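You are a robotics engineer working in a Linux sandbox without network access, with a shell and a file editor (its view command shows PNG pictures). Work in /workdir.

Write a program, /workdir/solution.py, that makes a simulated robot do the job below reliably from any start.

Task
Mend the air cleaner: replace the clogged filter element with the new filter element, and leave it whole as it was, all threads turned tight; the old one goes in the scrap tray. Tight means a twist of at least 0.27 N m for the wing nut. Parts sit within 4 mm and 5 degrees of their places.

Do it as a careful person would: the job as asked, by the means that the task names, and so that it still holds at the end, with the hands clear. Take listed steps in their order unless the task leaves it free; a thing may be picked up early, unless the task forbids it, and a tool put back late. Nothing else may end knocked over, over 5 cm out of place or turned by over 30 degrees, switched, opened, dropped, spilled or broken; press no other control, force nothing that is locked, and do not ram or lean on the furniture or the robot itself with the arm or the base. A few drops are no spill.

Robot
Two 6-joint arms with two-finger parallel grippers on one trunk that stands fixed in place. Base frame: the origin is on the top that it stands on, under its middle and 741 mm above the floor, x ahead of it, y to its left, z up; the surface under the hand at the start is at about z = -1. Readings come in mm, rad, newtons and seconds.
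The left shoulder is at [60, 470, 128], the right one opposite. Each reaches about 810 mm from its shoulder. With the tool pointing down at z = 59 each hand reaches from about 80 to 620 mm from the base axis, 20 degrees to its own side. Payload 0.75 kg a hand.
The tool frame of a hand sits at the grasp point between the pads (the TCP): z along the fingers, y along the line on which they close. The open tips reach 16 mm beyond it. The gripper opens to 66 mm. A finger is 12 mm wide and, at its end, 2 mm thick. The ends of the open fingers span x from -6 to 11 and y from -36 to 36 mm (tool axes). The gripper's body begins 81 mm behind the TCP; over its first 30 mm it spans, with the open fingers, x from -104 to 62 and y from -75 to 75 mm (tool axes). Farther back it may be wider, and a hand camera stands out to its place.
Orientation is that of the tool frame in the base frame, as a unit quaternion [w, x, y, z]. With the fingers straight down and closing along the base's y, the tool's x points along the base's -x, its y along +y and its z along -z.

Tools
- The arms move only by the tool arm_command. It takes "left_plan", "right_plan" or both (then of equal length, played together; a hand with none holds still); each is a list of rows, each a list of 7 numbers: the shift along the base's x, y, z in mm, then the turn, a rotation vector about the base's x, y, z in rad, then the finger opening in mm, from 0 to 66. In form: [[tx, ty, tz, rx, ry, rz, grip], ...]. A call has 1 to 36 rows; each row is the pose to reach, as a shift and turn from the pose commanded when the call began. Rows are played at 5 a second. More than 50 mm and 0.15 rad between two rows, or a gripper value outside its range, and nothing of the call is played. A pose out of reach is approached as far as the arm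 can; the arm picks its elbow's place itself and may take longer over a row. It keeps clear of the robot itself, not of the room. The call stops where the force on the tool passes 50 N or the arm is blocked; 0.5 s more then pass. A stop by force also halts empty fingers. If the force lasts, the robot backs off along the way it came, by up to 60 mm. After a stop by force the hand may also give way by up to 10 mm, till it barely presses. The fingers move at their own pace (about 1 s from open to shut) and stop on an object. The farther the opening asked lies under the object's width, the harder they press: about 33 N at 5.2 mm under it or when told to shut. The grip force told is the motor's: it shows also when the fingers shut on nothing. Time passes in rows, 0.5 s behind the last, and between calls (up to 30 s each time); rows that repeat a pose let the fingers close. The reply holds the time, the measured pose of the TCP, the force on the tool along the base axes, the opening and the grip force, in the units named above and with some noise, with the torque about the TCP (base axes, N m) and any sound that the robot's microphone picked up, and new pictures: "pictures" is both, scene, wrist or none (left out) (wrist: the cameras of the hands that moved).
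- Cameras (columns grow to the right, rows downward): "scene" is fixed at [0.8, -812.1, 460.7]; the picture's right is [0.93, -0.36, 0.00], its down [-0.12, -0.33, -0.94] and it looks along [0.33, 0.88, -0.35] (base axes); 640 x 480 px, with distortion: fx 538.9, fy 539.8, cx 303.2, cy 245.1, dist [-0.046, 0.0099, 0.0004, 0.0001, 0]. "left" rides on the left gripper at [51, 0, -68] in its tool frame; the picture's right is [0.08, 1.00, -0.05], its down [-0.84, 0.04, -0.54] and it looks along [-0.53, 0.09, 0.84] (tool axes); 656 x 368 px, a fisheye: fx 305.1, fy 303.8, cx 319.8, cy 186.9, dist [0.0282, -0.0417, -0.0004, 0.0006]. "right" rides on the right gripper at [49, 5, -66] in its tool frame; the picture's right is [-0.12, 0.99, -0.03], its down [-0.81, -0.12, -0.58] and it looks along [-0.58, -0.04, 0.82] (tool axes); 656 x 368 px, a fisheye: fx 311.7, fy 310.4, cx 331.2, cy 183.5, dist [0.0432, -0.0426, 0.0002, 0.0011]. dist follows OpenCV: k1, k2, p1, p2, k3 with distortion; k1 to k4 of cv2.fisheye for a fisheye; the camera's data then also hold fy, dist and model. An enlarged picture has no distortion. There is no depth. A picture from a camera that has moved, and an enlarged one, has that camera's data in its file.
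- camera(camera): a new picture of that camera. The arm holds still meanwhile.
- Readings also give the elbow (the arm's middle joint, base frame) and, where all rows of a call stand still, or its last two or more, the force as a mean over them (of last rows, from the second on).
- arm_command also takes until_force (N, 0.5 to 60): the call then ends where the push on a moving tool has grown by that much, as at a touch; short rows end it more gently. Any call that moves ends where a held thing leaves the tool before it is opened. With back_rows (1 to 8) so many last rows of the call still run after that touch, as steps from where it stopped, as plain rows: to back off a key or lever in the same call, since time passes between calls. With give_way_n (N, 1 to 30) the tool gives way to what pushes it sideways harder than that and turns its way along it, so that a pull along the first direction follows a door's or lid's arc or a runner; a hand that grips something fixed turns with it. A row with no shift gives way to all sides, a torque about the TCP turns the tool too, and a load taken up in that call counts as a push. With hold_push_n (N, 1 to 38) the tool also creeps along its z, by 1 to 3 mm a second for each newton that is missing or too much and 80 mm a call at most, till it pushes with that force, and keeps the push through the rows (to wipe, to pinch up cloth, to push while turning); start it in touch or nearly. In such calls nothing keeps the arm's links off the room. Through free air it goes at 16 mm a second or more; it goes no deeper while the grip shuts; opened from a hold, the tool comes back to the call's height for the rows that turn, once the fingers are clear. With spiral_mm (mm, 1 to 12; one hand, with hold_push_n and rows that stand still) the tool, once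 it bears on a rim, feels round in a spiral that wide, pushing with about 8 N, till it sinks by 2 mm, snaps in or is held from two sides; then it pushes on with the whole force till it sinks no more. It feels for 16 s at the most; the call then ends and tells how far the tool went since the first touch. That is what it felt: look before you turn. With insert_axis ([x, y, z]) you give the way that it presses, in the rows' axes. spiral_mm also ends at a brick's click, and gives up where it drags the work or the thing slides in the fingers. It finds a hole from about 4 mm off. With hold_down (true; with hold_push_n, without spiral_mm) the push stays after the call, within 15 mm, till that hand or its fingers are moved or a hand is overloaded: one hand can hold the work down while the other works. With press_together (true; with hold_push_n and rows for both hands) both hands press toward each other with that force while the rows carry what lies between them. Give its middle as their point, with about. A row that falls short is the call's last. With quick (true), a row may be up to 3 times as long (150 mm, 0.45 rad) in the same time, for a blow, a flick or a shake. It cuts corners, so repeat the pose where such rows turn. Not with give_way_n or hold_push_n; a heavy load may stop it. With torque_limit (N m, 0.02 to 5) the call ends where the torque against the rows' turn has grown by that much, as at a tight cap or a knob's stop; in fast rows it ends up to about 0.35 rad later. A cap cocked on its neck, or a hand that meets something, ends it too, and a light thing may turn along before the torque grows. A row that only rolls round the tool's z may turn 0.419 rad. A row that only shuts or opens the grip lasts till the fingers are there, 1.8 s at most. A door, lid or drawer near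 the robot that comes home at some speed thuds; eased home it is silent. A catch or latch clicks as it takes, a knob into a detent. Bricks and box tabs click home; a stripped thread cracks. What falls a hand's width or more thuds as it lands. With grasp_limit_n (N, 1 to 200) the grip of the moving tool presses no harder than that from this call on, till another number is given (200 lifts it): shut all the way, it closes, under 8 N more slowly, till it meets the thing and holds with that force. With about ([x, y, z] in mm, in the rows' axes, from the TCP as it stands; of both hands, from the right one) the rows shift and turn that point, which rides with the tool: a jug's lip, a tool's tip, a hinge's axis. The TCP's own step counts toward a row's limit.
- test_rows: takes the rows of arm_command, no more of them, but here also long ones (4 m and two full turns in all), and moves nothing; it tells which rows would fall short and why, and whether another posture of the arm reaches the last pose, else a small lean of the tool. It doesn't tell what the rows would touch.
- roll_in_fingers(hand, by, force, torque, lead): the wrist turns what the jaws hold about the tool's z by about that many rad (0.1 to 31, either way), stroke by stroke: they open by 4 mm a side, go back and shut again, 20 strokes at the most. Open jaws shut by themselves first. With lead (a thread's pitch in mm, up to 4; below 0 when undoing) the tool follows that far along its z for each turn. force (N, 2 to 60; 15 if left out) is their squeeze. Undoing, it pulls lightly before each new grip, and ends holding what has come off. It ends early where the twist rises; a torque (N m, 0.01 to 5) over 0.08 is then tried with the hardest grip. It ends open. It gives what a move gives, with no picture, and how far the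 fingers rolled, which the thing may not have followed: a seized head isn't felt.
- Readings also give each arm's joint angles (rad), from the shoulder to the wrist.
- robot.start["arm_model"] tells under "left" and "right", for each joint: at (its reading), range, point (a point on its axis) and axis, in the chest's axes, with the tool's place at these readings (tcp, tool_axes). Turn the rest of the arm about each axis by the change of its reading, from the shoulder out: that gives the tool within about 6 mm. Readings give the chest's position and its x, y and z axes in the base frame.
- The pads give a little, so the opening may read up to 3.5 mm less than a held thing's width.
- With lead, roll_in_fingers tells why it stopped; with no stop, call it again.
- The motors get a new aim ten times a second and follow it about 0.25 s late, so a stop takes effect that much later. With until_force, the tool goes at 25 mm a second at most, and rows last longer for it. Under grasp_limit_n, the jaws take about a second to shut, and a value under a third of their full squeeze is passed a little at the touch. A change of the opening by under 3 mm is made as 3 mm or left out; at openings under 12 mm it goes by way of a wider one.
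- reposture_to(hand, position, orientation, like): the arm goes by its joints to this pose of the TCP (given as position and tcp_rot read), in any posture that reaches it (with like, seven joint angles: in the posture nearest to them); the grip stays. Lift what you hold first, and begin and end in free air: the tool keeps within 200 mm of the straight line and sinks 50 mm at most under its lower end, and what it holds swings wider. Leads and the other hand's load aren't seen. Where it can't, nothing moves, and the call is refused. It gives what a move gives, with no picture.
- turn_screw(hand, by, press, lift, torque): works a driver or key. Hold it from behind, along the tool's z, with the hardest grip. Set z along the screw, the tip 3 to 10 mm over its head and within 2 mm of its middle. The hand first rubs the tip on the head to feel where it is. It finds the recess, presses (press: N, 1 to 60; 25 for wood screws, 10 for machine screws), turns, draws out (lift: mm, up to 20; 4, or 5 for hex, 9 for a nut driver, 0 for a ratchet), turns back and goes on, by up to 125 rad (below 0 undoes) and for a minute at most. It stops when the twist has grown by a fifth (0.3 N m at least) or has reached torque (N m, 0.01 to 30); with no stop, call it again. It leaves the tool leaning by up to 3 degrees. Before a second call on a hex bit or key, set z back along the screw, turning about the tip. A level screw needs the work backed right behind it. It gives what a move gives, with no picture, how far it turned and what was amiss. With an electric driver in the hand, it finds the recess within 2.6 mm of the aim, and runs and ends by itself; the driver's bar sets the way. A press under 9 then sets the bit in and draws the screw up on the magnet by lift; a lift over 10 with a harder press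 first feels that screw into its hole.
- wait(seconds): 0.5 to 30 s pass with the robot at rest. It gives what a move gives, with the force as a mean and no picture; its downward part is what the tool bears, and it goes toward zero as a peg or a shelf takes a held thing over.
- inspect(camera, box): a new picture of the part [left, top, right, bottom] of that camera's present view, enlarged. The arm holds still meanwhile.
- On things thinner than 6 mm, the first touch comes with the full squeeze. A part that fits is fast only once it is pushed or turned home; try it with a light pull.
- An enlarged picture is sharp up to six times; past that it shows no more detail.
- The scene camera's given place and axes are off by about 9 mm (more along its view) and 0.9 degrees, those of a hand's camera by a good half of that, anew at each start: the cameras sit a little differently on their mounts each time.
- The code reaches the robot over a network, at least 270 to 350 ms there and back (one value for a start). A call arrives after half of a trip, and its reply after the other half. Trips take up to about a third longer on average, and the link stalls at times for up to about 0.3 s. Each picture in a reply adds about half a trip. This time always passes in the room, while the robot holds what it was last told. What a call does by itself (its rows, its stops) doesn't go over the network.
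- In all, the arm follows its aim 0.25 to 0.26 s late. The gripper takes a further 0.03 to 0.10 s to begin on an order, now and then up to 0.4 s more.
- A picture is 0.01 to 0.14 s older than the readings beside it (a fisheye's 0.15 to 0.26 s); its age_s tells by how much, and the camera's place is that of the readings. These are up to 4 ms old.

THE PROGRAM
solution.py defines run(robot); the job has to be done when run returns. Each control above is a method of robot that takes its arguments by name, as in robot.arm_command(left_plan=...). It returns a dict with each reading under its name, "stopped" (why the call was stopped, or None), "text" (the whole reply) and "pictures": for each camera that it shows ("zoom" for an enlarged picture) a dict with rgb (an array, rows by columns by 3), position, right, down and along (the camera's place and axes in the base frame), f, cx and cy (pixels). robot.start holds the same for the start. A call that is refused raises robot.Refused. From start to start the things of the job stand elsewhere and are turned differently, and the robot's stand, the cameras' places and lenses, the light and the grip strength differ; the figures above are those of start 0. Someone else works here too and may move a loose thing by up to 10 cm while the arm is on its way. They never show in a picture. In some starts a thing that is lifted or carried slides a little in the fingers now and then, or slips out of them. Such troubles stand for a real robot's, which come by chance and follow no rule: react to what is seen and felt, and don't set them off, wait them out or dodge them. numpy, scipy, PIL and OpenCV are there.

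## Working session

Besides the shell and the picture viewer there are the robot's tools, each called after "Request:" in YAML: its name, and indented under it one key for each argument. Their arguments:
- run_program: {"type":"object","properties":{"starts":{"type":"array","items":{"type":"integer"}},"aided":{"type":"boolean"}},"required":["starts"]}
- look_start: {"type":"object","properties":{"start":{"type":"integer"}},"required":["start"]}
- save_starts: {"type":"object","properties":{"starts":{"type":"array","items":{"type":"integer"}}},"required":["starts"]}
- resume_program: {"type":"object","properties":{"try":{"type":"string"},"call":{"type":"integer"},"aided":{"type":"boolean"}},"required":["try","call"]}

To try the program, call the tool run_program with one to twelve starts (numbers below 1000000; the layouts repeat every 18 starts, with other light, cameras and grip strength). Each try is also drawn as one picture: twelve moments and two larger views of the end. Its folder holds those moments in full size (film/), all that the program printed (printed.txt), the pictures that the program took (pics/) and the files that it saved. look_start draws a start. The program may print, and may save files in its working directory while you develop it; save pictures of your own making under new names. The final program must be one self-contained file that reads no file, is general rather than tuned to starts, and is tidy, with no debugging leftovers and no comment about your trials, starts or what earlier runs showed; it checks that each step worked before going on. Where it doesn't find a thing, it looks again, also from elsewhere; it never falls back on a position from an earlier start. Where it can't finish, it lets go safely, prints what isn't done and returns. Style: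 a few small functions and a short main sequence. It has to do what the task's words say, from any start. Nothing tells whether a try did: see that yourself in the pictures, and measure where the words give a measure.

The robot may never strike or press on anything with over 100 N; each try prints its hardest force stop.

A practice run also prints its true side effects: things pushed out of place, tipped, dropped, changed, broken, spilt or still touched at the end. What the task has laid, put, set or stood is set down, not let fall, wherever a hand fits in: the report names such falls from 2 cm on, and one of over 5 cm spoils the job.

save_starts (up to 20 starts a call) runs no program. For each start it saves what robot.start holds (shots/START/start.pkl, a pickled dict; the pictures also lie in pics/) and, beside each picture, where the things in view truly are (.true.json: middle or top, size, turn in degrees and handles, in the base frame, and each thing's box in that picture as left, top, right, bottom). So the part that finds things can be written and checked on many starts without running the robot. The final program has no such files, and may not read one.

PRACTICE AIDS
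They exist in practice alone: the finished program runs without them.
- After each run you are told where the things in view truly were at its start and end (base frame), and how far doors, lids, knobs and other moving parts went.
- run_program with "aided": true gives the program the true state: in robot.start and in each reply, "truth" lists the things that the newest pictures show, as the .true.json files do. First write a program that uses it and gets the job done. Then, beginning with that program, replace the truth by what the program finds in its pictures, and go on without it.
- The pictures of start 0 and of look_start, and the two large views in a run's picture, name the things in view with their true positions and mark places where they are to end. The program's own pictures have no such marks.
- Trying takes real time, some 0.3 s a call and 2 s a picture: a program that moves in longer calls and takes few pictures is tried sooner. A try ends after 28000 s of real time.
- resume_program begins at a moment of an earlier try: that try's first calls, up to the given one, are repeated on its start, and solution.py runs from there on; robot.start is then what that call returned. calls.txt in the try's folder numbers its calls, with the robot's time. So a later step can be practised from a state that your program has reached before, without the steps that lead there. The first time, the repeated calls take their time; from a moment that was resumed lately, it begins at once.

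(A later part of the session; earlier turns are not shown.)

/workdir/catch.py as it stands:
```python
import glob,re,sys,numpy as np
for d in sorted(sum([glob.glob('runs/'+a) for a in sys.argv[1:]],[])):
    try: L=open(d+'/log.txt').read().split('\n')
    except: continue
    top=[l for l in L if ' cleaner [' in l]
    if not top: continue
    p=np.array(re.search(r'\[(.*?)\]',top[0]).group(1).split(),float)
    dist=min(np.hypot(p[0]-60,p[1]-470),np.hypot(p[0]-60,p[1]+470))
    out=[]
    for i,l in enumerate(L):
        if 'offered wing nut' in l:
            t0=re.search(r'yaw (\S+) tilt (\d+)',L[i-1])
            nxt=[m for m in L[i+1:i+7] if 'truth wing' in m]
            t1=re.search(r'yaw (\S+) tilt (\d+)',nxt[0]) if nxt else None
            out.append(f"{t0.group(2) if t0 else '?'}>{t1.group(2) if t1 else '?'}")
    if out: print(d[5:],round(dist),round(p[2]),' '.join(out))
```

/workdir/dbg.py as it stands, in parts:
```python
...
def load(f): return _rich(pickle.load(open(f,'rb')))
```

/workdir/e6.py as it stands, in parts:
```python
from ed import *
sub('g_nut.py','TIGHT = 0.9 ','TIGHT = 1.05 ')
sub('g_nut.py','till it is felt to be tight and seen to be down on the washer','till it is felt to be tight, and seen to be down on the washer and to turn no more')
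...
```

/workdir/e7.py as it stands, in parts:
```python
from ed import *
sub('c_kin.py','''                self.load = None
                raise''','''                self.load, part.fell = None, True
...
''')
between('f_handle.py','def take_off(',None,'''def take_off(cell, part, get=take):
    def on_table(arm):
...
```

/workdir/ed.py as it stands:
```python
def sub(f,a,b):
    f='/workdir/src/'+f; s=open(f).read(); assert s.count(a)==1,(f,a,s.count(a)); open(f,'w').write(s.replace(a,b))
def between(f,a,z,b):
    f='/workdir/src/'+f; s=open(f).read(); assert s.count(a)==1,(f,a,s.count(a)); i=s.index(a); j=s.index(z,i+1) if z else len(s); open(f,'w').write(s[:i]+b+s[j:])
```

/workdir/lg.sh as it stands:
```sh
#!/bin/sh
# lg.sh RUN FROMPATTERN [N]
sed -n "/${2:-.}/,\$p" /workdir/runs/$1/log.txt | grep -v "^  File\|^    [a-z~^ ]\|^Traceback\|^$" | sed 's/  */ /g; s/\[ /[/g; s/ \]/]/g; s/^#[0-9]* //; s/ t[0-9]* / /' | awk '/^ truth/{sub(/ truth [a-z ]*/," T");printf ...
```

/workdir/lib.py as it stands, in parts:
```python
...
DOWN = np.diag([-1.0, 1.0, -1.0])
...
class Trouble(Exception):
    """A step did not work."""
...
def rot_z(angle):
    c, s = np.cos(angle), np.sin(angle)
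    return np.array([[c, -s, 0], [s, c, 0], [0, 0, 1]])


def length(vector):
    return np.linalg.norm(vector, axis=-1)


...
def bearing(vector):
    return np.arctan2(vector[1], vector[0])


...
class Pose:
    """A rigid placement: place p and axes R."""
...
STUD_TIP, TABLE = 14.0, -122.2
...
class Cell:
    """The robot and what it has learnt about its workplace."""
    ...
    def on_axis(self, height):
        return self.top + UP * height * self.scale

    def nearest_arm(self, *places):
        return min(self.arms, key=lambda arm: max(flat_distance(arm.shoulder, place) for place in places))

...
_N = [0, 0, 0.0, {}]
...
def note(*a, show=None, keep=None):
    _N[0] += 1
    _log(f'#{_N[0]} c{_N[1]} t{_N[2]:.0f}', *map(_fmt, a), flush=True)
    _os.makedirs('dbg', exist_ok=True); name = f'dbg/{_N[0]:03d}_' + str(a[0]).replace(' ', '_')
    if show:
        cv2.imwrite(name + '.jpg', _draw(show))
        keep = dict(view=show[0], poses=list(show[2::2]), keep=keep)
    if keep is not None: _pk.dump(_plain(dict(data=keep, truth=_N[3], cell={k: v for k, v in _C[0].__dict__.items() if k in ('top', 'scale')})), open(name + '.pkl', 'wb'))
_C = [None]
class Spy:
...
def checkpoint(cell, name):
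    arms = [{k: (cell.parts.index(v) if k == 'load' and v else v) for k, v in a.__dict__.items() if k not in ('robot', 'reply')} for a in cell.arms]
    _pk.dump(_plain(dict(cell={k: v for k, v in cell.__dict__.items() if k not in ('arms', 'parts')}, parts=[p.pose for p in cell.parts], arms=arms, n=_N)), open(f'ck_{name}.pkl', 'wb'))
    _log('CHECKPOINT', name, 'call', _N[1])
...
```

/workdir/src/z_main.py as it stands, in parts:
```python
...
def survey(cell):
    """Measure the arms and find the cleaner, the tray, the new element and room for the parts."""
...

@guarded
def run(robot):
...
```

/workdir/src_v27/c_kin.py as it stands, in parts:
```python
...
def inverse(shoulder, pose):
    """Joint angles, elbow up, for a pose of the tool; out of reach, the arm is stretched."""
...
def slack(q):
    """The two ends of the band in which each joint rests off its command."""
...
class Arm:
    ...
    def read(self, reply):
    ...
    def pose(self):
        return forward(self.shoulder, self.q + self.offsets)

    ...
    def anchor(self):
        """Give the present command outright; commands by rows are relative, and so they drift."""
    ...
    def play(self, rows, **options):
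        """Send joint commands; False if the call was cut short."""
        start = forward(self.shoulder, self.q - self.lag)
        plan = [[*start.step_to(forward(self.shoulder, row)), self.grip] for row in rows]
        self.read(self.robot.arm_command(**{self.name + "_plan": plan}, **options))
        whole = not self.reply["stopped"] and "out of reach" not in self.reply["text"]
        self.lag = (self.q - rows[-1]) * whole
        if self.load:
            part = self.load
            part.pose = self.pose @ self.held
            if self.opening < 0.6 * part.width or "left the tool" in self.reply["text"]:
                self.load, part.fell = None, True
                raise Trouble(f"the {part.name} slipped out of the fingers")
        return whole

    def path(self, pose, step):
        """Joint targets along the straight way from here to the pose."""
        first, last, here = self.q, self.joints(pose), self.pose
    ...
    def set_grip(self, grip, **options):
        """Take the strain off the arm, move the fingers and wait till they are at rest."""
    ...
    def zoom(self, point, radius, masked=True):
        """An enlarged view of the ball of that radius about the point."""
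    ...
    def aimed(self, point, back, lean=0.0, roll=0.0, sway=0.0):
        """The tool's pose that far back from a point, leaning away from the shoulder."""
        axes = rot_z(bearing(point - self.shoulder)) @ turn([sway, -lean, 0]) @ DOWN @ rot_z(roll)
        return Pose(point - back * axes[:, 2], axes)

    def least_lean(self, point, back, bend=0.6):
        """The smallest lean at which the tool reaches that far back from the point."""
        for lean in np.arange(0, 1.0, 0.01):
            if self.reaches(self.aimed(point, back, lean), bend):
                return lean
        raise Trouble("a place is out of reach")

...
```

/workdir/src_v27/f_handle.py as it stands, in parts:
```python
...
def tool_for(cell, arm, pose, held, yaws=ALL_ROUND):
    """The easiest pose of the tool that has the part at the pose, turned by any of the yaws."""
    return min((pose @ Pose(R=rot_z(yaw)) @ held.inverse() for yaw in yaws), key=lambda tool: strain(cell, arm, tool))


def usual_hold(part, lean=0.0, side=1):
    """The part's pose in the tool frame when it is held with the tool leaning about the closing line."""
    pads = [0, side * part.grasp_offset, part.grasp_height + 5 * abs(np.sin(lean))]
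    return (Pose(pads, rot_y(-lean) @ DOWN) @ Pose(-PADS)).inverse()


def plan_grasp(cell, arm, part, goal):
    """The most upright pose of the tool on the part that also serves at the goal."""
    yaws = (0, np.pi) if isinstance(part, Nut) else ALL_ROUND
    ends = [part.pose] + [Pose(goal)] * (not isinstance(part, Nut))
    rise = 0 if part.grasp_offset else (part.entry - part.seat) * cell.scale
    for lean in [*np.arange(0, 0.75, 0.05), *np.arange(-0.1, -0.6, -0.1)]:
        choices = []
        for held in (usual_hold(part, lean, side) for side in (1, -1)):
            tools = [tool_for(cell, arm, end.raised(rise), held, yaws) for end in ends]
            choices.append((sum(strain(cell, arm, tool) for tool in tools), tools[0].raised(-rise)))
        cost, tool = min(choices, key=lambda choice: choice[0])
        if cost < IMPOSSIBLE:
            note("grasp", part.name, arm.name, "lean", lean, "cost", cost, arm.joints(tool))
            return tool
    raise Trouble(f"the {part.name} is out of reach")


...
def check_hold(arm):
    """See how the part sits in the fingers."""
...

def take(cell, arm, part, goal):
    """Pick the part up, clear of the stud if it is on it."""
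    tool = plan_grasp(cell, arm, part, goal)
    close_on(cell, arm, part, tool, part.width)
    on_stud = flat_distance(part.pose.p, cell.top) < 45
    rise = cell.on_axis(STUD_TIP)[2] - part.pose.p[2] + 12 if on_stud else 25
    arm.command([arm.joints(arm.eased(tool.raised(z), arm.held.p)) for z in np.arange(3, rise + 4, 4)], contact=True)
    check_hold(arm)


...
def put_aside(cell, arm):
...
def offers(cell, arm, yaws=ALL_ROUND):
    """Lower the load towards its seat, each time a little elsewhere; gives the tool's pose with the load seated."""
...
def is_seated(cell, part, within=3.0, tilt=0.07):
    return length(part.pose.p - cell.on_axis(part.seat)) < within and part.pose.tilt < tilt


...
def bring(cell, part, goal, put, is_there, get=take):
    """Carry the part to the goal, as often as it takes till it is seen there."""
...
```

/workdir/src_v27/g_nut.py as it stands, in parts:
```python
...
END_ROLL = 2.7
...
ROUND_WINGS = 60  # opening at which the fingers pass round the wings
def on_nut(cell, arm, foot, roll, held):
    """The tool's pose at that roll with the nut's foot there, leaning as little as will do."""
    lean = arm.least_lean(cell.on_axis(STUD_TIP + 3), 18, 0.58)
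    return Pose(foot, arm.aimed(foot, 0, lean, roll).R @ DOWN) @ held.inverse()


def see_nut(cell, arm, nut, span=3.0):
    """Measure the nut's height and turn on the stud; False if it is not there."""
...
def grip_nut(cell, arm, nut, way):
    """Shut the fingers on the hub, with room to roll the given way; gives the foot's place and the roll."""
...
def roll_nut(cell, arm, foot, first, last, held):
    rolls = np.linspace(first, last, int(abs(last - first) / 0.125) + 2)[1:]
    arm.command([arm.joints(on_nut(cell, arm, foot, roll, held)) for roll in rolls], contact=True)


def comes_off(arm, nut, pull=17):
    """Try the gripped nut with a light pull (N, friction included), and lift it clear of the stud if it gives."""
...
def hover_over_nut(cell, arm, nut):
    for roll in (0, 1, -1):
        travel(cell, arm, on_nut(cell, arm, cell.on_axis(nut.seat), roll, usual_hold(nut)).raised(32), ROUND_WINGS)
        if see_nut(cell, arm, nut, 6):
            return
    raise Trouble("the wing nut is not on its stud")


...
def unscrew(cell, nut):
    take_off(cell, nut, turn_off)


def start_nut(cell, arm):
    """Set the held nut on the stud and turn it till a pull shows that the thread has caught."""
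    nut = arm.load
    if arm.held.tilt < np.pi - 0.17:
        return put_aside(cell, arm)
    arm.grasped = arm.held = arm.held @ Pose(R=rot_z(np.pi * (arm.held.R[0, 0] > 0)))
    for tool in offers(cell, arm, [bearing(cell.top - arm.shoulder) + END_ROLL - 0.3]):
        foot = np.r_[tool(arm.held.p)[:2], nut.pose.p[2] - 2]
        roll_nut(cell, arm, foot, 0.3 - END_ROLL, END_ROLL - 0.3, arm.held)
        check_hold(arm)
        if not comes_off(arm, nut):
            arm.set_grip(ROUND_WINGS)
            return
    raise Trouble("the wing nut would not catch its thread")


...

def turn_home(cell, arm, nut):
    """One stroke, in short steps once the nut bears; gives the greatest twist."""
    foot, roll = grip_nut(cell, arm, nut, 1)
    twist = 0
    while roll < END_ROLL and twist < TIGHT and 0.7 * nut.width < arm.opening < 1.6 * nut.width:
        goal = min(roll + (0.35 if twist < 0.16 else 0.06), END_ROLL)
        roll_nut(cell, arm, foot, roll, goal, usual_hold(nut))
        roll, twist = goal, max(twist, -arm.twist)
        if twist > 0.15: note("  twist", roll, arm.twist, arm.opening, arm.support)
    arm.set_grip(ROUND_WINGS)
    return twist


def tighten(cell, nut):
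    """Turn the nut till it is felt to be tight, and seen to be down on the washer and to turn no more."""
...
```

```bash
cd /workdir && cat > e8.py <<'E'
from ed import *
sub('c_kin.py','''        self.lag = (self.q - rows[-1]) * whole
''','''        self.lag = self.q - rows[-1] if whole else slack(self.q).mean(0)
        self.adrift |= not whole
''')
sub('c_kin.py','''slipped out of the fingers")
        return whole
''','''slipped out of the fingers")
        if not whole:
            self.anchor()
        return whole
''')
sub('f_handle.py','''    """The easiest pose of the tool that has the part at the pose, turned by any of the yaws."""
''','''    """The easiest pose of the tool that has the part on the pose's axis, with the hand at any of the yaws."""
    held = held @ Pose(R=rot_z(bearing(held.R[1]) - np.pi / 2))
''')
sub('f_handle.py','''def plan_grasp(cell, arm, part, goal):
    """The most upright pose of the tool on the part that also serves at the goal."""
''','''def plan_grasp(cell, arm, part, goal, best_lean):
    """The tool's pose on the part that also serves at the goal, as near to the best lean as can be."""
''')
sub('f_handle.py','for lean in [*np.arange(0, 0.75, 0.05), *np.arange(-0.1, -0.6, -0.1)]:','for lean in best_lean + np.r_[0:0.75:0.05, -0.1:-0.6:-0.1]:')
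sub('f_handle.py','''def take(cell, arm, part, goal):''','''def take(cell, arm, part, goal, lean=0.0):''')
sub('f_handle.py','plan_grasp(cell, arm, part, goal)\n','plan_grasp(cell, arm, part, goal, lean)\n')
sub('g_nut.py','''    return Pose(foot, arm.aimed(foot, 0, lean, roll).R @ DOWN) @ held.inverse()
''','''    return arm.aimed(foot, 0, lean, roll) @ Pose(-held.p)
''')
between('g_nut.py','def start_nut','def turn_home','''def starting_lean(cell, arm):
    """The lean of a grasp that lets the arm hold the nut upright on the stud as a stroke begins."""
    return arm.least_lean(cell.on_axis(STUD_TIP), 18, 0.5) / np.cos(END_ROLL)


def take_nut(cell, arm, nut, goal):
    take(cell, arm, nut, goal, starting_lean(cell, arm))


def start_nut(cell, arm):
    """Set the held nut on the stud and turn it till a pull shows that the thread has caught."""
    nut = arm.load
    if length(arm.held.R[:, 2] - usual_hold(nut, starting_lean(cell, arm)).R[:, 2]) > 0.07:
        return put_aside(cell, arm)
    for tool in islice(offers(cell, arm, [bearing(cell.top - arm.shoulder) + END_ROLL]), 2):
        foot = np.r_[tool(arm.held.p)[:2], nut.pose.p[2] - 2]
        roll_nut(cell, arm, foot, -END_ROLL, END_ROLL - 0.3, arm.held)
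        check_hold(arm)
        if not comes_off(arm, nut):
            arm.set_grip(ROUND_WINGS)
            return
    raise Trouble("the wing nut would not catch its thread")


def screw_on(cell, nut):
    bring(cell, nut, cell.top, start_nut, lambda arm: is_seated(cell, nut, 7), take_nut)


''')
E
python3 e8.py && python3 - <<'E'
s=open('/workdir/main_full.py').read()
s=s[:s.index('@guarded')]+'''def yaw_now(cell, arm):
    arm.zoom(cell.top, 30)
    return _N[3]["wing nut"]["yaw"]


def probe(cell, arm, nut, way, limit, tag, most=30):
    foot, roll = grip_nut(cell, arm, nut, way)
    if arm.opening > 20:
        arm.set_grip(ROUND_WINGS); foot, roll = grip_nut(cell, arm, nut, way)
    out = [f"y{yaw_now(cell, arm):.0f}"]
    for i in range(most):
        if way * roll > END_ROLL: break
        roll_nut(cell, arm, foot, roll, roll + way * 0.08, usual_hold(nut)); roll += way * 0.08
        out.append(f"{-way * 100 * arm.twist:.0f}@{yaw_now(cell, arm):.0f}")
        if -way * arm.twist > limit or arm.opening > 22: break
    note("PROBE", tag, *out, "open", arm.opening)
    arm.set_grip(ROUND_WINGS)
    if not see_nut(cell, arm, nut): hover_over_nut(cell, arm, nut)


def examine(cell, arm, nut, tag):
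    probe(cell, arm, nut, -1, 9, tag + " back", 22)
    probe(cell, arm, nut, 1, 1.8, tag + " on")
    probe(cell, arm, nut, 1, 1.8, tag + " on")
    probe(cell, arm, nut, -1, 9, tag + " back", 22)


@guarded
def run(robot):
    cell = _C[0] = Cell(Spy(robot))
    nut, washer, lid, old, new = survey(cell)
    arm = cell.nearest_arm(cell.top)
    unscrew(cell, nut); checkpoint(cell, "unscrew")
    tag = "nut only"
    if arm.name == "left":
        tag = "whole"
        for step, part in [(take_off, washer), (take_off, lid), (scrap, old), (fit_on, new), (fit_on, lid), (fit_on, washer)]:
            step(cell, part); checkpoint(cell, step.__name__ + "_" + part.name[:3])
    screw_on(cell, nut); checkpoint(cell, "screw_on")
    tighten(cell, nut); checkpoint(cell, "tighten")
    examine(cell, arm, nut, tag)
'''
open('/workdir/src/z_main.py','w').write(s); open('/workdir/main_probe.py','w').write(s)
E
./build.sh && cp main_full.py src/z_main.py; for d in runs/02[46]_*; do echo -n "$((${d##*start}%18)):$(grep -m1 'grasp wing nut' $d/log.txt | awk '{print $7}') "; done | tr ' ' '\n' | sort -un | tr '\n' ' '
```

```text
0:right 1:right 2:left 3:left 4:right 5:left 6:left 7:right 8:left 9:left 10:right 11:left 12:right 13:right 14:right 15:right 16:right 17:right 
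```

Request:
run_program:
  starts: [111,101,110,57,59,51,53,54,52]
  aided: true

```text
start 111: the program ran to its end; ended at 1687 s after 1058 calls; force stops 0; side effects: the hand isn't clear of ac nut; picture: runs/030_start111/film.png
truly, at the start (base frame, mm): new filter element middle [259.0, -286.0, 19.0], turned 173.0 degrees; air cleaner lid middle [382.0, 19.0, 125.0], turned -84.0 degrees; sealing washer middle [382.0, 19.0, 143.0], turned -84.0 degrees; wing nut middle [382.0, 19.0, 157.0], turned -84.0 degrees; clogged filter element middle [382.0, 19.0, 97.0], turned -84.0 degrees; scrap top [322.0, 362.0, 2.0], turned -77.0 degrees; scrap tray middle [322.0, 362.0, 13.0], turned -77.0 degrees
truly, at the end (base frame, mm): new filter element middle [384.0, 20.0, 97.0], turned -92.0 degrees; air cleaner lid middle [383.0, 19.0, 125.0], turned -94.0 degrees; sealing washer middle [383.0, 20.0, 143.0], turned -95.0 degrees; wing nut middle [382.0, 19.0, 157.0], turned -106.0 degrees; clogged filter element middle [326.0, 367.0, 23.0], turned 20.0 degrees; scrap top [324.0, 360.0, 2.0], turned -78.0 degrees; air cleaner leaflet middle [625.0, -265.0, 123.0], turned -77.0 degrees; scrap tray middle [324.0, 360.0, 14.0], turned -78.0 degrees

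start 101: the program ran to its end; ended at 1846 s after 1158 calls; force stops 2, the hardest at 50 N; side effects: the hand isn't clear of ac nut; picture: runs/030_start101/film.png
truly, at the start (base frame, mm): new filter element middle [235.0, -315.0, 13.0], turned 39.0 degrees; air cleaner lid middle [313.0, 20.0, 121.0], turned -95.0 degrees; sealing washer middle [313.0, 20.0, 140.0], turned -95.0 degrees; wing nut middle [313.0, 20.0, 155.0], turned -95.0 degrees; clogged filter element middle [313.0, 20.0, 93.0], turned -95.0 degrees; scrap top [327.0, 346.0, -5.0], turned -84.0 degrees; scrap tray middle [327.0, 346.0, 6.0], turned -84.0 degrees; air cleaner leaflet middle [571.0, -217.0, 124.0], turned -94.0 degrees
truly, at the end (base frame, mm): new filter element middle [314.0, 21.0, 93.0], turned 100.0 degrees; air cleaner lid middle [313.0, 20.0, 121.0], turned -107.0 degrees; sealing washer middle [313.0, 20.0, 140.0], turned -94.0 degrees; wing nut middle [313.0, 20.0, 155.0], turned -160.0 degrees; clogged filter element middle [333.0, 349.0, 16.0], turned -47.0 degrees; scrap top [327.0, 346.0, -5.0], turned -84.0 degrees; air cleaner leaflet middle [571.0, -217.0, 124.0], turned -94.0 degrees; scrap tray middle [327.0, 346.0, 6.0], turned -84.0 degrees

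start 110: the program ran to its end; ended at 1475 s after 964 calls; force stops 0; side effects: none; picture: runs/030_start110/film.png
truly, at the start (base frame, mm): new filter element middle [267.0, -240.0, 19.0], turned 62.0 degrees; air cleaner lid middle [340.0, 51.0, 128.0], turned -89.0 degrees; sealing washer middle [340.0, 51.0, 147.0], turned -89.0 degrees; wing nut middle [340.0, 51.0, 163.0], turned -34.0 degrees; clogged filter element middle [340.0, 51.0, 100.0], turned -89.0 degrees; scrap top [316.0, 375.0, 1.0], turned -75.0 degrees; scrap tray middle [316.0, 375.0, 12.0], turned -75.0 degrees; air cleaner leaflet middle [564.0, -210.0, 135.0], turned -82.0 degrees
truly, at the end (base frame, mm): new filter element middle [341.0, 52.0, 100.0], turned 114.0 degrees; air cleaner lid middle [341.0, 50.0, 128.0], turned -89.0 degrees; sealing washer middle [340.0, 51.0, 147.0], turned -89.0 degrees; wing nut middle [340.0, 51.0, 162.0], turned -7.0 degrees; clogged filter element middle [317.0, 383.0, 22.0], turned -48.0 degrees; scrap top [316.0, 375.0, 1.0], turned -75.0 degrees; air cleaner leaflet middle [564.0, -210.0, 135.0], turned -82.0 degrees; scrap tray middle [316.0, 375.0, 12.0], turned -75.0 degrees

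start 57: the program ran to its end; ended at 1601 s after 1009 calls; force stops 0; side effects: the hand isn't clear of ac washer; picture: runs/030_start57/film.png
truly, at the start (base frame, mm): new filter element middle [259.0, -286.0, 19.0], turned 173.0 degrees; air cleaner lid middle [382.0, 19.0, 125.0], turned -84.0 degrees; sealing washer middle [382.0, 19.0, 143.0], turned -84.0 degrees; wing nut middle [382.0, 19.0, 157.0], turned -84.0 degrees; clogged filter element middle [382.0, 19.0, 97.0], turned -84.0 degrees; scrap top [322.0, 361.0, 2.0], turned -77.0 degrees; scrap tray middle [322.0, 361.0, 13.0], turned -77.0 degrees
truly, at the end (base frame, mm): new filter element middle [383.0, 19.0, 97.0], turned -96.0 degrees; air cleaner lid middle [382.0, 19.0, 125.0], turned -120.0 degrees; sealing washer middle [383.0, 19.0, 143.0], turned -100.0 degrees; wing nut middle [382.0, 19.0, 157.0], turned -113.0 degrees; clogged filter element middle [328.0, 366.0, 23.0], turned 19.0 degrees; scrap top [322.0, 361.0, 2.0], turned -77.0 degrees; air cleaner leaflet middle [625.0, -265.0, 123.0], turned -77.0 degrees; scrap tray middle [322.0, 361.0, 14.0], turned -77.0 degrees

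start 59: the program ran to its end; ended at 1507 s after 1014 calls; force stops 1, the hardest at 50 N; side effects: the hand isn't clear of ac nut; picture: runs/030_start59/film.png
truly, at the start (base frame, mm): new filter element middle [361.0, -309.0, 15.0], turned -83.0 degrees; air cleaner lid middle [399.0, 26.0, 120.0], turned -94.0 degrees; sealing washer middle [399.0, 26.0, 138.0], turned -94.0 degrees; wing nut middle [399.0, 26.0, 153.0], turned -112.0 degrees; clogged filter element middle [399.0, 26.0, 92.0], turned -94.0 degrees; scrap top [387.0, 379.0, -2.0], turned -90.0 degrees; scrap tray middle [387.0, 379.0, 11.0], turned -90.0 degrees; air cleaner leaflet middle [641.0, -74.0, 125.0], turned -84.0 degrees
truly, at the end (base frame, mm): new filter element middle [399.0, 27.0, 92.0], turned -23.0 degrees; air cleaner lid middle [400.0, 26.0, 120.0], turned -94.0 degrees; sealing washer middle [400.0, 25.0, 138.0], turned -148.0 degrees; wing nut middle [399.0, 26.0, 152.0], turned -76.0 degrees; clogged filter element middle [395.0, 383.0, 19.0], turned 6.0 degrees; scrap top [387.0, 379.0, -2.0], turned -90.0 degrees; air cleaner leaflet middle [641.0, -74.0, 125.0], turned -84.0 degrees; scrap tray middle [387.0, 379.0, 11.0], turned -90.0 degrees

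start 51: the program ran to its end; ended at 1174 s after 743 calls; force stops 0; side effects: the hand isn't clear of ac washer; ac nut was turned back after it was tightened; picture: runs/030_start51/film.png
truly, at the start (base frame, mm): new filter element middle [136.0, -234.0, 16.0], turned 109.0 degrees; air cleaner lid middle [255.0, -48.0, 124.0], turned -87.0 degrees; sealing washer middle [255.0, -48.0, 142.0], turned -87.0 degrees; wing nut middle [255.0, -48.0, 157.0], turned -87.0 degrees; clogged filter element middle [255.0, -48.0, 96.0], turned -87.0 degrees; scrap top [229.0, 266.0, -1.0], turned -100.0 degrees; scrap tray middle [229.0, 266.0, 11.0], turned -100.0 degrees; air cleaner leaflet middle [488.0, -353.0, 132.0], turned -93.0 degrees
truly, at the end (base frame, mm): new filter element middle [136.0, -234.0, 16.0], turned 109.0 degrees; air cleaner lid middle [255.0, -48.0, 124.0], turned -87.0 degrees; sealing washer middle [256.0, -48.0, 142.0], turned -84.0 degrees; wing nut middle [255.0, -48.0, 157.0], turned 106.0 degrees; clogged filter element middle [255.0, -48.0, 96.0], turned -87.0 degrees; scrap top [229.0, 266.0, -1.0], turned -100.0 degrees; scrap tray middle [229.0, 266.0, 11.0], turned -100.0 degrees; air cleaner leaflet middle [488.0, -353.0, 132.0], turned -93.0 degrees

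start 53: the program ran to its end; ended at 1025 s after 670 calls; force stops 0; side effects: the hand isn't clear of ac lid; ac nut was turned back after it was tightened; picture: runs/030_start53/film.png
truly, at the start (base frame, mm): new filter element middle [138.0, -307.0, 13.0], turned 85.0 degrees; air cleaner lid middle [328.0, -98.0, 126.0], turned -99.0 degrees; sealing washer middle [328.0, -98.0, 145.0], turned -99.0 degrees; wing nut middle [328.0, -98.0, 163.0], turned 144.0 degrees; clogged filter element middle [328.0, -98.0, 97.0], turned -99.0 degrees; scrap top [354.0, 252.0, -5.0], turned -101.0 degrees; air cleaner leaflet middle [501.0, -402.0, 114.0], turned -106.0 degrees; scrap tray middle [354.0, 252.0, 7.0], turned -101.0 degrees
truly, at the end (base frame, mm): new filter element middle [138.0, -307.0, 13.0], turned 85.0 degrees; air cleaner lid middle [327.0, -99.0, 126.0], turned -99.0 degrees; sealing washer middle [327.0, -98.0, 145.0], turned -104.0 degrees; wing nut middle [328.0, -98.0, 161.0], turned 141.0 degrees; clogged filter element middle [328.0, -98.0, 97.0], turned -99.0 degrees; scrap top [354.0, 252.0, -5.0], turned -101.0 degrees; air cleaner leaflet middle [501.0, -402.0, 114.0], turned -106.0 degrees; scrap tray middle [354.0, 252.0, 7.0], turned -101.0 degrees

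start 54: the program ran to its end; ended at 1000 s after 674 calls; force stops 0; side effects: the hand isn't clear of ac lid; ac nut was turned back after it was tightened; picture: runs/030_start54/film.png
truly, at the start (base frame, mm): new filter element middle [195.0, -300.0, 18.0], turned 165.0 degrees; air cleaner lid middle [359.0, -46.0, 116.0], turned -101.0 degrees; sealing washer middle [359.0, -46.0, 133.0], turned -101.0 degrees; wing nut middle [359.0, -46.0, 146.0], turned -101.0 degrees; clogged filter element middle [359.0, -46.0, 91.0], turned -101.0 degrees; scrap top [385.0, 304.0, 3.0], turned -114.0 degrees; air cleaner leaflet middle [596.0, -249.0, 133.0], turned -103.0 degrees; scrap tray middle [385.0, 304.0, 16.0], turned -114.0 degrees
truly, at the end (base frame, mm): new filter element middle [195.0, -300.0, 18.0], turned 165.0 degrees; air cleaner lid middle [359.0, -46.0, 116.0], turned -101.0 degrees; sealing washer middle [359.0, -46.0, 133.0], turned -89.0 degrees; wing nut middle [359.0, -46.0, 146.0], turned 50.0 degrees; clogged filter element middle [359.0, -46.0, 91.0], turned -101.0 degrees; scrap top [385.0, 304.0, 3.0], turned -114.0 degrees; air cleaner leaflet middle [596.0, -249.0, 133.0], turned -103.0 degrees; scrap tray middle [385.0, 304.0, 16.0], turned -114.0 degrees

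start 52: the program ran to its end; ended at 1044 s after 687 calls; force stops 0; side effects: the hand isn't clear of ac lid; ac nut was turned back after it was tightened; picture: runs/030_start52/film.png
truly, at the start (base frame, mm): new filter element middle [215.0, -268.0, 19.0], turned -7.0 degrees; air cleaner lid middle [313.0, -126.0, 131.0], turned -101.0 degrees; sealing washer middle [313.0, -126.0, 150.0], turned -101.0 degrees; wing nut middle [313.0, -126.0, 166.0], turned -101.0 degrees; clogged filter element middle [313.0, -126.0, 102.0], turned -101.0 degrees; scrap top [359.0, 216.0, 1.0], turned -113.0 degrees; air cleaner leaflet middle [537.0, -349.0, 123.0], turned -113.0 degrees; scrap tray middle [359.0, 216.0, 13.0], turned -113.0 degrees
truly, at the end (base frame, mm): new filter element middle [215.0, -268.0, 19.0], turned -7.0 degrees; air cleaner lid middle [313.0, -126.0, 131.0], turned -101.0 degrees; sealing washer middle [312.0, -126.0, 150.0], turned -101.0 degrees; wing nut middle [313.0, -126.0, 166.0], turned 62.0 degrees; clogged filter element middle [313.0, -126.0, 102.0], turned -101.0 degrees; scrap top [359.0, 216.0, 1.0], turned -113.0 degrees; air cleaner leaflet middle [537.0, -349.0, 123.0], turned -113.0 degrees; scrap tray middle [359.0, 216.0, 13.0], turned -113.0 degrees
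```

```bash
cd /workdir; for s in 51 54 52 111 110 57 59 101; do echo "== $s"; grep PROBE runs/030_start$s/log.txt | sed 's/.*PROBE \(nut only\|whole\)//' | cut -c1-270; done; python3 catch.py '030_*' | tr '\n' '|'
```

```text
== 51
 back y7 32@7 38@10 28@14 26@19 18@23 14@29 5@33 4@38 6@43 3@48 3@53 1@57 8@62 7@67 4@72 7@77 8@81 6@86 7@91 5@95 8@100 4@105 open 13.3
 on y105 7@101 5@96 5@91 1@87 6@82 4@77 7@73 2@68 7@64 7@59 6@55 5@50 7@46 12@41 10@36 10@32 18@28 20@23 25@19 29@16 33@13 43@10 40@8 31@8 28@8 23@8 28@8 60@7 65@7 77@7 open 16.1
 on y7 39@7 36@7 35@7 26@7 24@7 21@7 28@7 87@7 171@7 20@7 28@7 15@7 20@7 37@7 14@7 37@7 19@7 14@7 27@7 31@7 29@7 22@7 28@7 13@7 32@7 16@7 14@7 30@7 24@7 20@7 open 14.4
 back y7 30@7 34@11 33@15 28@20 17@25 10@30 2@35 4@40 7@44 6@49 6@54 2@58 1@63 6@68 7@73 5@78 5@82 3@87 5@92 3@96 7@101 5@106 open 13.3
== 54
 back y-48 24@-47 30@-44 24@-39 17@-35 14@-30 11@-26 5@-20 4@-16 2@-11 3@-6 6@-1 6@4 9@8 8@13 9@18 4@22 1@27 2@32 2@37 6@41 5@46 4@51 open 12.1
 on y51 4@47 4@42 4@38 1@33 6@28 3@23 5@19 3@14 5@10 3@5 -0@1 7@-4 -0@-9 3@-13 5@-18 0@-22 11@-26 15@-31 23@-35 23@-39 24@-42 35@-46 37@-48 34@-48 32@-48 24@-48 24@-48 21@-48 59@-48 125@-48 open 13.4
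 on y-48 35@-48 37@-48 33@-48 31@-48 23@-48 25@-48 59@-48 70@-48 137@-48 28@-48 29@-48 30@-48 31@-48 47@-48 43@-48 55@-48 28@-48 22@-48 55@-48 30@-48 54@-48 33@-48 53@-48 20@-48 18@-48 27@-48 26@-48 25@-48 19@-48 42@-48 open 13.3
 back y-48 31@-47 36@-45 31@-42 22@-37 16@-32 12@-28 10@-23 5@-18 7@-13 7@-8 6@-3 8@2 8@7 5@12 7@17 10@22 6@27 9@32 12@36 5@41 5@45 4@50 open 12.1
== 52
 back y-12 25@-12 25@-12 26@-12 15@-12 10@-12 19@-12 38@-9 28@-4 25@1 19@6 11@11 5@16 8@20 6@25 3@29 5@34 -2@39 9@43 6@48 8@53 5@57 4@62 open 14.6
 on y62 4@57 8@53 5@48 7@44 5@39 8@34 7@30 8@25 8@21 5@16 14@12 18@8 21@4 30@1 30@-2 34@-5 30@-5 29@-5 25@-5 39@-6 46@-10 79@-12 108@-12 45@-12 88@-12 148@-12 176@-12 192@-12 open 20.7
 on y-12 22@-12 25@-12 23@-12 15@-12 13@-12 14@-12 10@-12 35@-12 105@-12 146@-12 178@-12 210@-12 open 20.7
 back y-12 26@-12 26@-12 19@-12 13@-12 5@-12 23@-12 37@-9 31@-4 23@1 19@6 11@11 8@16 2@21 6@25 8@30 6@34 1@39 9@44 9@48 4@53 6@58 9@62 open 14.6
== 111
 back y-122 43@-122 56@-122 51@-121 47@-121 41@-120 38@-120 33@-120 40@-119 79@-117 103@-115 50@-108 104@-105 77@-100 39@-94 13@-88 37@-84 46@-80 34@-75 14@-69 15@-64 14@-58 15@-53 open 14.0
 on y-53 25@-56 21@-61 32@-64 40@-68 51@-71 49@-74 14@-80 52@-81 50@-81 45@-82 42@-82 38@-82 39@-82 50@-83 67@-86 31@-93 83@-93 95@-97 100@-101 47@-109 66@-113 71@-118 73@-122 86@-126 92@-131 101@-135 142@-137 117@-142 122@-147 159@-149 open 14.8
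 on y-151 46@-151 51@-151 51@-151 51@-151 43@-151 38@-151 40@-151 67@-151 134@-153 177@-157 129@-162 164@-165 183@-168 open 14.8
 back y-170 47@-169 55@-169 52@-169 50@-168 48@-168 37@-167 38@-167 35@-167 70@-167 146@-166 185@-162 168@-158 191@-154 178@-149 107@-141 160@-139 151@-134 77@-126 135@-123 113@-118 98@-113 78@-108 open 14.4
== 110
 back y-56 43@-56 46@-56 45@-55 42@-55 34@-55 29@-55 34@-54 69@-54 86@-53 77@-49 145@-48 175@-45 171@-39 135@-34 87@-27 136@-20 122@-18 101@-13 27@-6 74@-3 105@0 67@6 open 14.4
 on y8 40@8 42@4 46@4 47@3 39@3 37@3 31@3 44@2 49@-2 46@-6 82@-7 87@-7 98@-11 145@-13 116@-21 164@-23 60@-31 148@-33 155@-37 162@-41 150@-47 186@-50 open 14.6
 on y-52 43@-52 47@-52 43@-52 37@-52 36@-52 30@-52 64@-52 71@-53 87@-54 158@-56 121@-61 85@-67 192@-68 open 15.6
 back y-69 44@-69 46@-69 44@-68 38@-68 38@-68 28@-68 28@-67 60@-67 88@-67 150@-65 164@-61 172@-58 192@-53 152@-48 171@-43 154@-38 160@-33 125@-27 132@-23 104@-18 122@-14 119@-9 open 14.6
== 57
 back y-136 -1@-136 2@-131 26@-124 41@-124 47@-124 41@-123 39@-122 34@-121 33@-121 26@-121 58@-121 69@-116 39@-111 9@-105 20@-101 7@-96 11@-92 8@-87 9@-82 9@-78 11@-73 12@-68 open 13.7
 on y-68 11@-72 9@-76 10@-81 11@-86 8@-90 12@-95 36@-98 44@-99 49@-100 45@-100 44@-100 35@-101 14@-107 21@-111 19@-116 27@-116 68@-117 69@-118 22@-127 30@-132 33@-137 39@-141 71@-141 53@-147 58@-152 63@-156 71@-158 94@-162 101@-166 105@-169 open 15.2
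 on y-170 46@-170 46@-170 41@-170 36@-170 33@-170 25@-170 48@-171 88@-171 123@-172 185@-175 open 14.4
 back y-177 41@-177 50@-177 44@-176 40@-176 40@-176 35@-175 33@-175 46@-175 61@-174 98@-174 164@-172 175@-168 157@-163 111@-157 151@-153 113@-147 112@-142 119@-135 66@-128 90@-124 86@-119 73@-114 open 14.1
== 59
 back y-29 50@-29 54@-29 41@-28 50@-28 42@-28 38@-27 39@-27 54@-27 75@-26 76@-23 81@-20 80@-16 22@-6 62@-3 61@1 59@6 53@11 40@16 35@21 27@27 14@32 16@37 open 14.2
 on y38 16@33 19@28 21@24 33@20 34@16 15@10 37@8 45@7 54@4 50@4 45@0 38@0 36@0 31@0 33@-1 45@-3 62@-6 68@-10 68@-14 41@-19 57@-23 103@-25 120@-29 82@-34 90@-39 114@-42 136@-45 110@-51 161@-53 174@-57 open 14.9
 on y-59 44@-59 57@-59 43@-60 44@-61 40@-61 34@-61 35@-61 61@-61 124@-62 77@-68 92@-72 95@-77 134@-80 14@-81 4@-87 0@-89 2@-94 3@-97 0@-101 1@-105 1@-109 1@-113 4@-117 16@-119 16@-121 17@-124 21@-126 12@-128 9@-131 7@-135 open 15.8
 back y-135 42@-135 52@-135 49@-134 49@-134 44@-134 39@-134 33@-133 48@-133 87@-133 172@-131 6@-130 13@-126 3@-122 0@-117 1@-112 1@-107 4@-101 186@-95 175@-91 186@-87 122@-80 163@-77 open 14.9
== 101
 back y-149 27@-149 29@-149 27@-149 25@-149 22@-149 15@-148 8@-148 57@-148 63@-146 69@-143 68@-138 68@-133 59@-128 57@-123 57@-119 72@-114 58@-110 111@-106 52@-100 30@-94 37@-90 42@-85 open 14.3
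 on y-85 28@-85 25@-85 25@-85 20@-85 20@-85 12@-85 21@-85 36@-86 88@-87 101@-91 103@-96 119@-99 115@-104 94@-109 117@-114 92@-118 85@-124 71@-129 74@-134 62@-138 121@-142 69@-146 86@-150 157@-152 79@-157 98@-162 163@-164 95@-168 176@-170 195@-172 open 17.8
 on y-174 23@-174 33@-174 20@-174 19@-174 19@-174 13@-174 39@-174 0@-175 7@-177 168@178 70@175 100@171 122@168 158@165 123@161 147@158 148@153 160@151 176@149 190@146 open 19.1
 back y141 25@141 26@141 20@141 21@141 20@141 16@141 16@141 45@141 57@143 75@145 183@148 171@153 210@155 84@156 136@158 10@160 -0@171 1@178 162@-175 150@-171 160@-166 147@-161 open 14.5
030_start101 511 136 0>0|030_start110 503 143 0>0|030_start111 557 140 0>0|030_start51 464 139 0>0|030_start52 431 136 0>0|030_start53 458 144 0>0|030_start54 516 131 0>0|030_start57 556 140 0>0|030_start59 556 136 0>0|
```

```bash
cd /workdir; python3 turns.py '030_*' '026_start5[1234]' | cut -c1-75; python3 - <<'E'
import glob,re,numpy as np
D={}
for d in sorted(glob.glob('/workdir/runs/02[2468]_*')+glob.glob('/workdir/runs/030_*')):
    T=open(d+'/log.txt').read()
    if 'CHECKPOINT fit_on_sea' not in T: continue
    def g(name,part,i):
        m=re.findall(r'truth %s \[(.*?)\] yaw (\S+) tilt (\S+) \[(.*?)\]'%name,part)
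        if not m: return None
        m=m[i]; return np.array([*map(float,m[0].split(',')),*map(float,m[3].split(','))])
    for k,a,b,ck in (('element','clogged filter element','new filter element','fit_on_new'),('lid','air cleaner lid','air cleaner lid','fit_on_lid'),('washer','sealing washer','sealing washer','fit_on_sea')):
        x,y=g(a,T,0),g(b,T.split('CHECKPOINT '+ck)[0],-1)
        if x is not None and y is not None: D.setdefault(k,[]).append(y-x)
for k,v in D.items():
    v=np.array(v); print(k,len(v),'mean dx,dy,dz,dfoot,dtop',v.mean(0).round(2),'mean |lateral|',np.hypot(v[:,0],v[:,1]).mean().round(2))
E
```

```text
element 40 mean dx,dy,dz,dfoot,dtop [0.5  0.72 0.   0.   0.  ] mean |lateral| 1.38
lid 40 mean dx,dy,dz,dfoot,dtop [0.5  0.08 0.   0.   0.  ] mean |lateral| 1.16
washer 40 mean dx,dy,dz,dfoot,dtop [0.25 0.08 0.   0.   0.  ] mean |lateral| 0.79Traceback (most recent call last):
  File "/workdir/turns.py", line 7, in <module>
    l0=float(re.search(r'truth air cleaner lid .*? yaw (\S+)',T)[1])
             ~~~~~~~~~~~~~~~~~~~~~~~~~~~~~~~~~~~~~~~~~~~~~~~~~~~^^^
TypeError: 'NoneType' object is not subscriptable
```

```bash
cd /workdir && python3 - <<'E'
import glob,json
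f=sorted(glob.glob('shots/0/**/*scene*.true.json',recursive=True))[0]
print(json.dumps(json.load(open(f)))[:2500])
E
ls runs/013_start13/dbg | grep jpg | tr '\n' ' ' | cut -c1-1500
```

```text
{"time_s": 0.0, "things": [{"name": "new filter element", "centre": [195.0, -300.0, 18.0], "size": [115.0, 115.0, 39.0], "yaw": 165.0, "tilt": 0, "foot_top_z": [-1.0, 38.0], "box": [260, 396, 358, 487]}, {"name": "air cleaner lid", "centre": [359.0, -46.0, 116.0], "size": [130.0, 130.0, 25.0], "yaw": -101.0, "tilt": 0, "foot_top_z": [103.0, 128.0], "box": [307, 257, 386, 293]}, {"name": "sealing washer", "centre": [359.0, -46.0, 133.0], "size": [25.0, 25.0, 8.0], "yaw": -101.0, "tilt": 0, "foot_top_z": [128.0, 137.0], "box": [339, 255, 354, 265]}, {"name": "wing nut", "centre": [359.0, -46.0, 146.0], "size": [35.0, 13.0, 19.0], "yaw": -101.0, "tilt": 0, "foot_top_z": [137.0, 156.0], "box": [342, 243, 351, 259]}, {"name": "clogged filter element", "centre": [359.0, -46.0, 91.0], "size": [115.0, 115.0, 39.0], "yaw": -101.0, "tilt": 0, "foot_top_z": [71.0, 110.0], "box": [311, 283, 380, 307]}, {"name": "scrap", "top": [385.0, 304.0, 3.0], "size": [174.0, 174.0], "yaw": -114.0}, {"name": "scrap tray", "centre": [385.0, 304.0, 16.0], "size": [180.0, 180.0, 33.0], "yaw": -114.0, "tilt": 0, "foot_top_z": [-1.0, 32.0], "box": [263, 233, 332, 275]}, {"name": "air cleaner leaflet", "centre": [596.0, -249.0, 133.0], "size": [426.0, 195.0, 269.0], "yaw": -103.0, "tilt": 0, "foot_top_z": [-1.0, 268.0], "box": [430, 165, 644, 472]}]}
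137_nut.jpg 138_nut.jpg 139_nutfar.jpg 140_nutfar.jpg 141_washer_seat.jpg 142_washer_seat.jpg 146_washer_gripped.jpg 147_washer_held.jpg 154_washer_table.jpg 155_washer_table.jpg 156_lid_seat.jpg 157_lid_seat.jpg 165_lid_gripped.jpg 166_lid_held.jpg 175_lid_table.jpg 176_lid_table.jpg 177_clogged_seat.jpg 178_clogged_seat.jpg 181_clogged_gripped.jpg 182_clogged_held.jpg 189_clogged_table.jpg 190_clogged_table.jpg 191_new.jpg 192_new.jpg 193_pan.jpg 194_pan.jpg 195_stud.jpg 196_stud.jpg 197_tray.jpg 198_tray.jpg 
```

```bash
cd /workdir; sed -i "s/    l0=float(re.search(r'truth air cleaner lid .\*? yaw (\\\\S+)',T)\[1\])/    l0=float((re.search(r'truth air cleaner lid .*? yaw (\\\\S+)',T) or re.search(r'truth wing nut .*? yaw (\\\\S+)',T))[1])/" turns.py; python3 turns.py '030_*' '026_start5[1234]' | cut -c1-70; for s in 54 52 111 110; do echo == $s; ./lg.sh 030_start$s "CHECKPOINT unscrew" | grep -B3 -A4 "offered wing" | cut -c1-150; ./lg.sh 030_start$s "CHECKPOINT screw_on" | grep " nut " | awk '{printf "%s/%s ", $6,$10}'; echo; done
```

```text
L0  026  54 size 129.6 short   0  off 4.37..+.5  on 4.86 tw 0.9  on/si
L0  030  54 size 129.8 short   0  off 4.37..+.5  on 4.72 tw 1.5  on/si
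L3  030 111 size 140.2 short   0  off 4.52..+.5  on 5.11 tw 1.4  on/si
L3  030  57 size 140.2 short   0  off 4.52..+.5  on 5.16 tw 1.5  on/si
L5  030  59 size 140.3 short -18  off 3.55..+.5  on 4.87 tw 1.1  on/si
L15 026  51 size 142.8 short   0  off 5.85..+.5  on 6.25 tw 1.0  on/si
L15 030  51 size 142.7 short   0  off 5.85..+.5  on 6.09 tw 1.6  on/si
L11 030 101 size 144.6 short   0  off 6.53..+.5  on 7.17 tw 1.4  on/si
L2  030 110 size 145.1 short  55  off 4.02..+.5  on 5.43 tw 1.5  on/si
L16 030  52 size 146.7 short   0  off 5.36..+.5  on 5.61 tw 1.3  on/si
L16 026  52 size 148.8 short   0  off 5.36..+.5  on 5.54 tw 1.0  on/si
L17 026  53 size 149.8 short 243  off 5.36..+.5  on 6.57 tw 1.0  on/si
L17 030  53 size 149.8 short   0  off 4.68..+.5  on 6.46 tw 1.8  on/si
== 54
c211 held wing nut 0.62 11.9 [5.3 -0.22 17.49] [-0. -0.01 0.04 0.01 -0.01 0.22] T[359.0, -45.0, 171.0] yaw -149.0 tilt 0 [161.0, 180.0]
c219 lowered -3.54 3.19 19.0 3.9
c220 held wing nut 0.62 11.9 [5.3 -0.18 16.27] [0. 0.03 -1.21 -0.02 0.01 -0.5] T[359.0, -46.0, 150.0] yaw -148.0 tilt 0 [141.0, 160.0]
c220 offered wing nut [1.02 0.21 4.41] 0.78
c223 held wing nut 0.49 11.9 [5.3 -0.17 16.1] [-0. 0.01 -0.17 0. -0. 0.25] T[359.0, -46.0, 150.0] yaw -81.0 tilt 0 [140.0, 159.0]
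c224 pull 1 0.1 -20.0 11.9
c231 measured wing nut 0.6 [355.78 -46.82 142.75] [-0.28 -0.01 3.36] 0.2 T[359.0, -46.0, 150.0] yaw -81.0 tilt 0 [140.0, 159.0]
CHECKPOINT screw_on call 231
2.83]/150.0] 2.21]/149.0] 1.79]/149.0] 2.12]/149.0] 1.51]/148.0] 1.13]/148.0] 0.72]/147.0] -0.5]/147.0] -0.46]/146.0] -0.43]/146.0] -1.08]/146.0] y-48/17@-35 -0.28]/146.0] y51/1@33 -0.46]/146.0] y-48/31@-48 -0.75]/146.0] y-48/22@-37 -0.1]/146.0] 
== 52
c238 held wing nut 0.66 13.9 [3.06 -0.03 19.34] [0. -0.03 1.21 -0. -0. 0.08] T[315.0, -126.0, 190.0] yaw -152.0 tilt 0 [179.0, 201.0]
c245 lowered -0.2 2.19 12.6 3.6
c246 held wing nut 0.62 13.9 [3.06 -0.08 18.96] [-0. -0.05 -0.38 0. 0. 0.12] T[316.0, -122.0, 173.0] yaw -152.0 tilt 0 [162.0, 184.0]
c246 offered wing nut [0.52 0.97 2.57] 0.71
c249 held wing nut 0.55 13.9 [3.06 -0.05 17.93] [0. 0.04 -1.03 -0. -0. -0.31] T[313.0, -126.0, 171.0] yaw -83.0 tilt 0 [160.0, 182.0]
c251 pull 3 1.26 -22.6 13.9
c258 measured wing nut 0.57 [320.32 -125.84 148.31] [0.13 0.27 2.93] 0.22 T[313.0, -126.0, 171.0] yaw -83.0 tilt 0 [160.0, 182.0]
CHECKPOINT screw_on call 258
0.02]/171.0] 5.23]/171.0] 4.89]/170.0] 4.2]/169.0] 3.55]/169.0] 3.36]/168.0] 3.44]/168.0] 2.34]/167.0] 1.29]/167.0] 1.31]/166.0] -0.8]/166.0] -3.34]/166.0] y-12/15@-12 -4.87]/166.0] y62/7@44 -0.42]/166.0] y-12/15@-12 -3.59]/166.0] y-12/13@-12 -5.03]/166.0] 
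== 111
c552 held wing nut 0.6 12.9 [3.64 0.12 17.8] [0. -0.16 0.38 -0. -0. 0.4] T[382.0, 21.0, 182.0] yaw -81.0 tilt 1 [171.0, 193.0]
c559 lowered -0.52 4.64 18.4 -3.3
c560 held wing nut 0.56 12.9 [3.64 0.13 17.76] [-0. 0.02 -0.04 0. -0. -0.17] T[382.0, 19.0, 162.0] yaw -81.0 tilt 0 [152.0, 173.0]
c560 offered wing nut [-0.53 -0.22 4.67] 0.48
c563 held wing nut 0.35 13.7 [3.64 1.07 15.82] [0. 0.93 -1.94 3.17 0.01 -27.14] T[382.0, 19.0, 162.0] yaw -18.0 tilt 0 [151.0, 172.0]
c566 pull 5 0.19 -27.0 13.7
c573 measured wing nut 0.6 [386.97 19.39 153.61] [0.03 0.19 4.4] 0.04 T[382.0, 19.0, 162.0] yaw -18.0 tilt 0 [151.0, 172.0]
CHECKPOINT screw_on call 573
3.57]/162.0] 3.85]/161.0] 3.27]/160.0] 2.4]/160.0] 1.86]/159.0] 2.2]/159.0] 0.98]/158.0] 0.64]/158.0] 0.08]/157.0] -0.06]/157.0] -0.86]/157.0] -0.68]/157.0] -0.87]/157.0] -0.2]/157.0] -0.67]/157.0] -2.93]/157.0] -0.92]/157.0] -0.47]/157.0] 
== 110
c480 held wing nut 0.62 13.5 [4.03 0.63 22.33] [-0. -0.03 2.51 -0. 0. 0.04] T[341.0, 51.0, 185.0] yaw 99.0 tilt 0 [175.0, 196.0]
c488 lowered -2.77 3.68 20.9 -4.8
c489 held wing nut 0.62 13.5 [4.03 0.54 21.65] [0. -0.09 -0.68 -0. 0. -0.63] T[340.0, 51.0, 167.0] yaw 100.0 tilt 0 [157.0, 178.0]
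c489 offered wing nut [-0.83 -0.32 4.36] 0.26
c492 held wing nut 0.61 13.5 [4.03 0.79 21.62] [-0. 0.25 -0.03 0. -0. -1.1] T[340.0, 51.0, 166.0] yaw 168.0 tilt 0 [156.0, 177.0]
c493 pull 1 0.1 -18.4 13.5
c500 measured wing nut 0.66 [337.49 50.67 156.63] [0.29 0.26 3.59] 0.2 T[340.0, 51.0, 166.0] yaw 168.0 tilt 0 [156.0, 177.0]
CHECKPOINT screw_on call 500
3.3]/166.0] 3.6]/166.0] 3.2]/165.0] 2.82]/165.0] 1.65]/164.0] 1.48]/164.0] 0.79]/163.0] 0.29]/163.0] 0.15]/162.0] -0.65]/162.0] -2.12]/162.0] -1.14]/162.0] -1.76]/162.0] -0.58]/162.0] -0.26]/162.0] -1.31]/162.0] -1.05]/162.0] -0.43]/162.0] -2.42]/162.0] -0.85]/162.0] 
```

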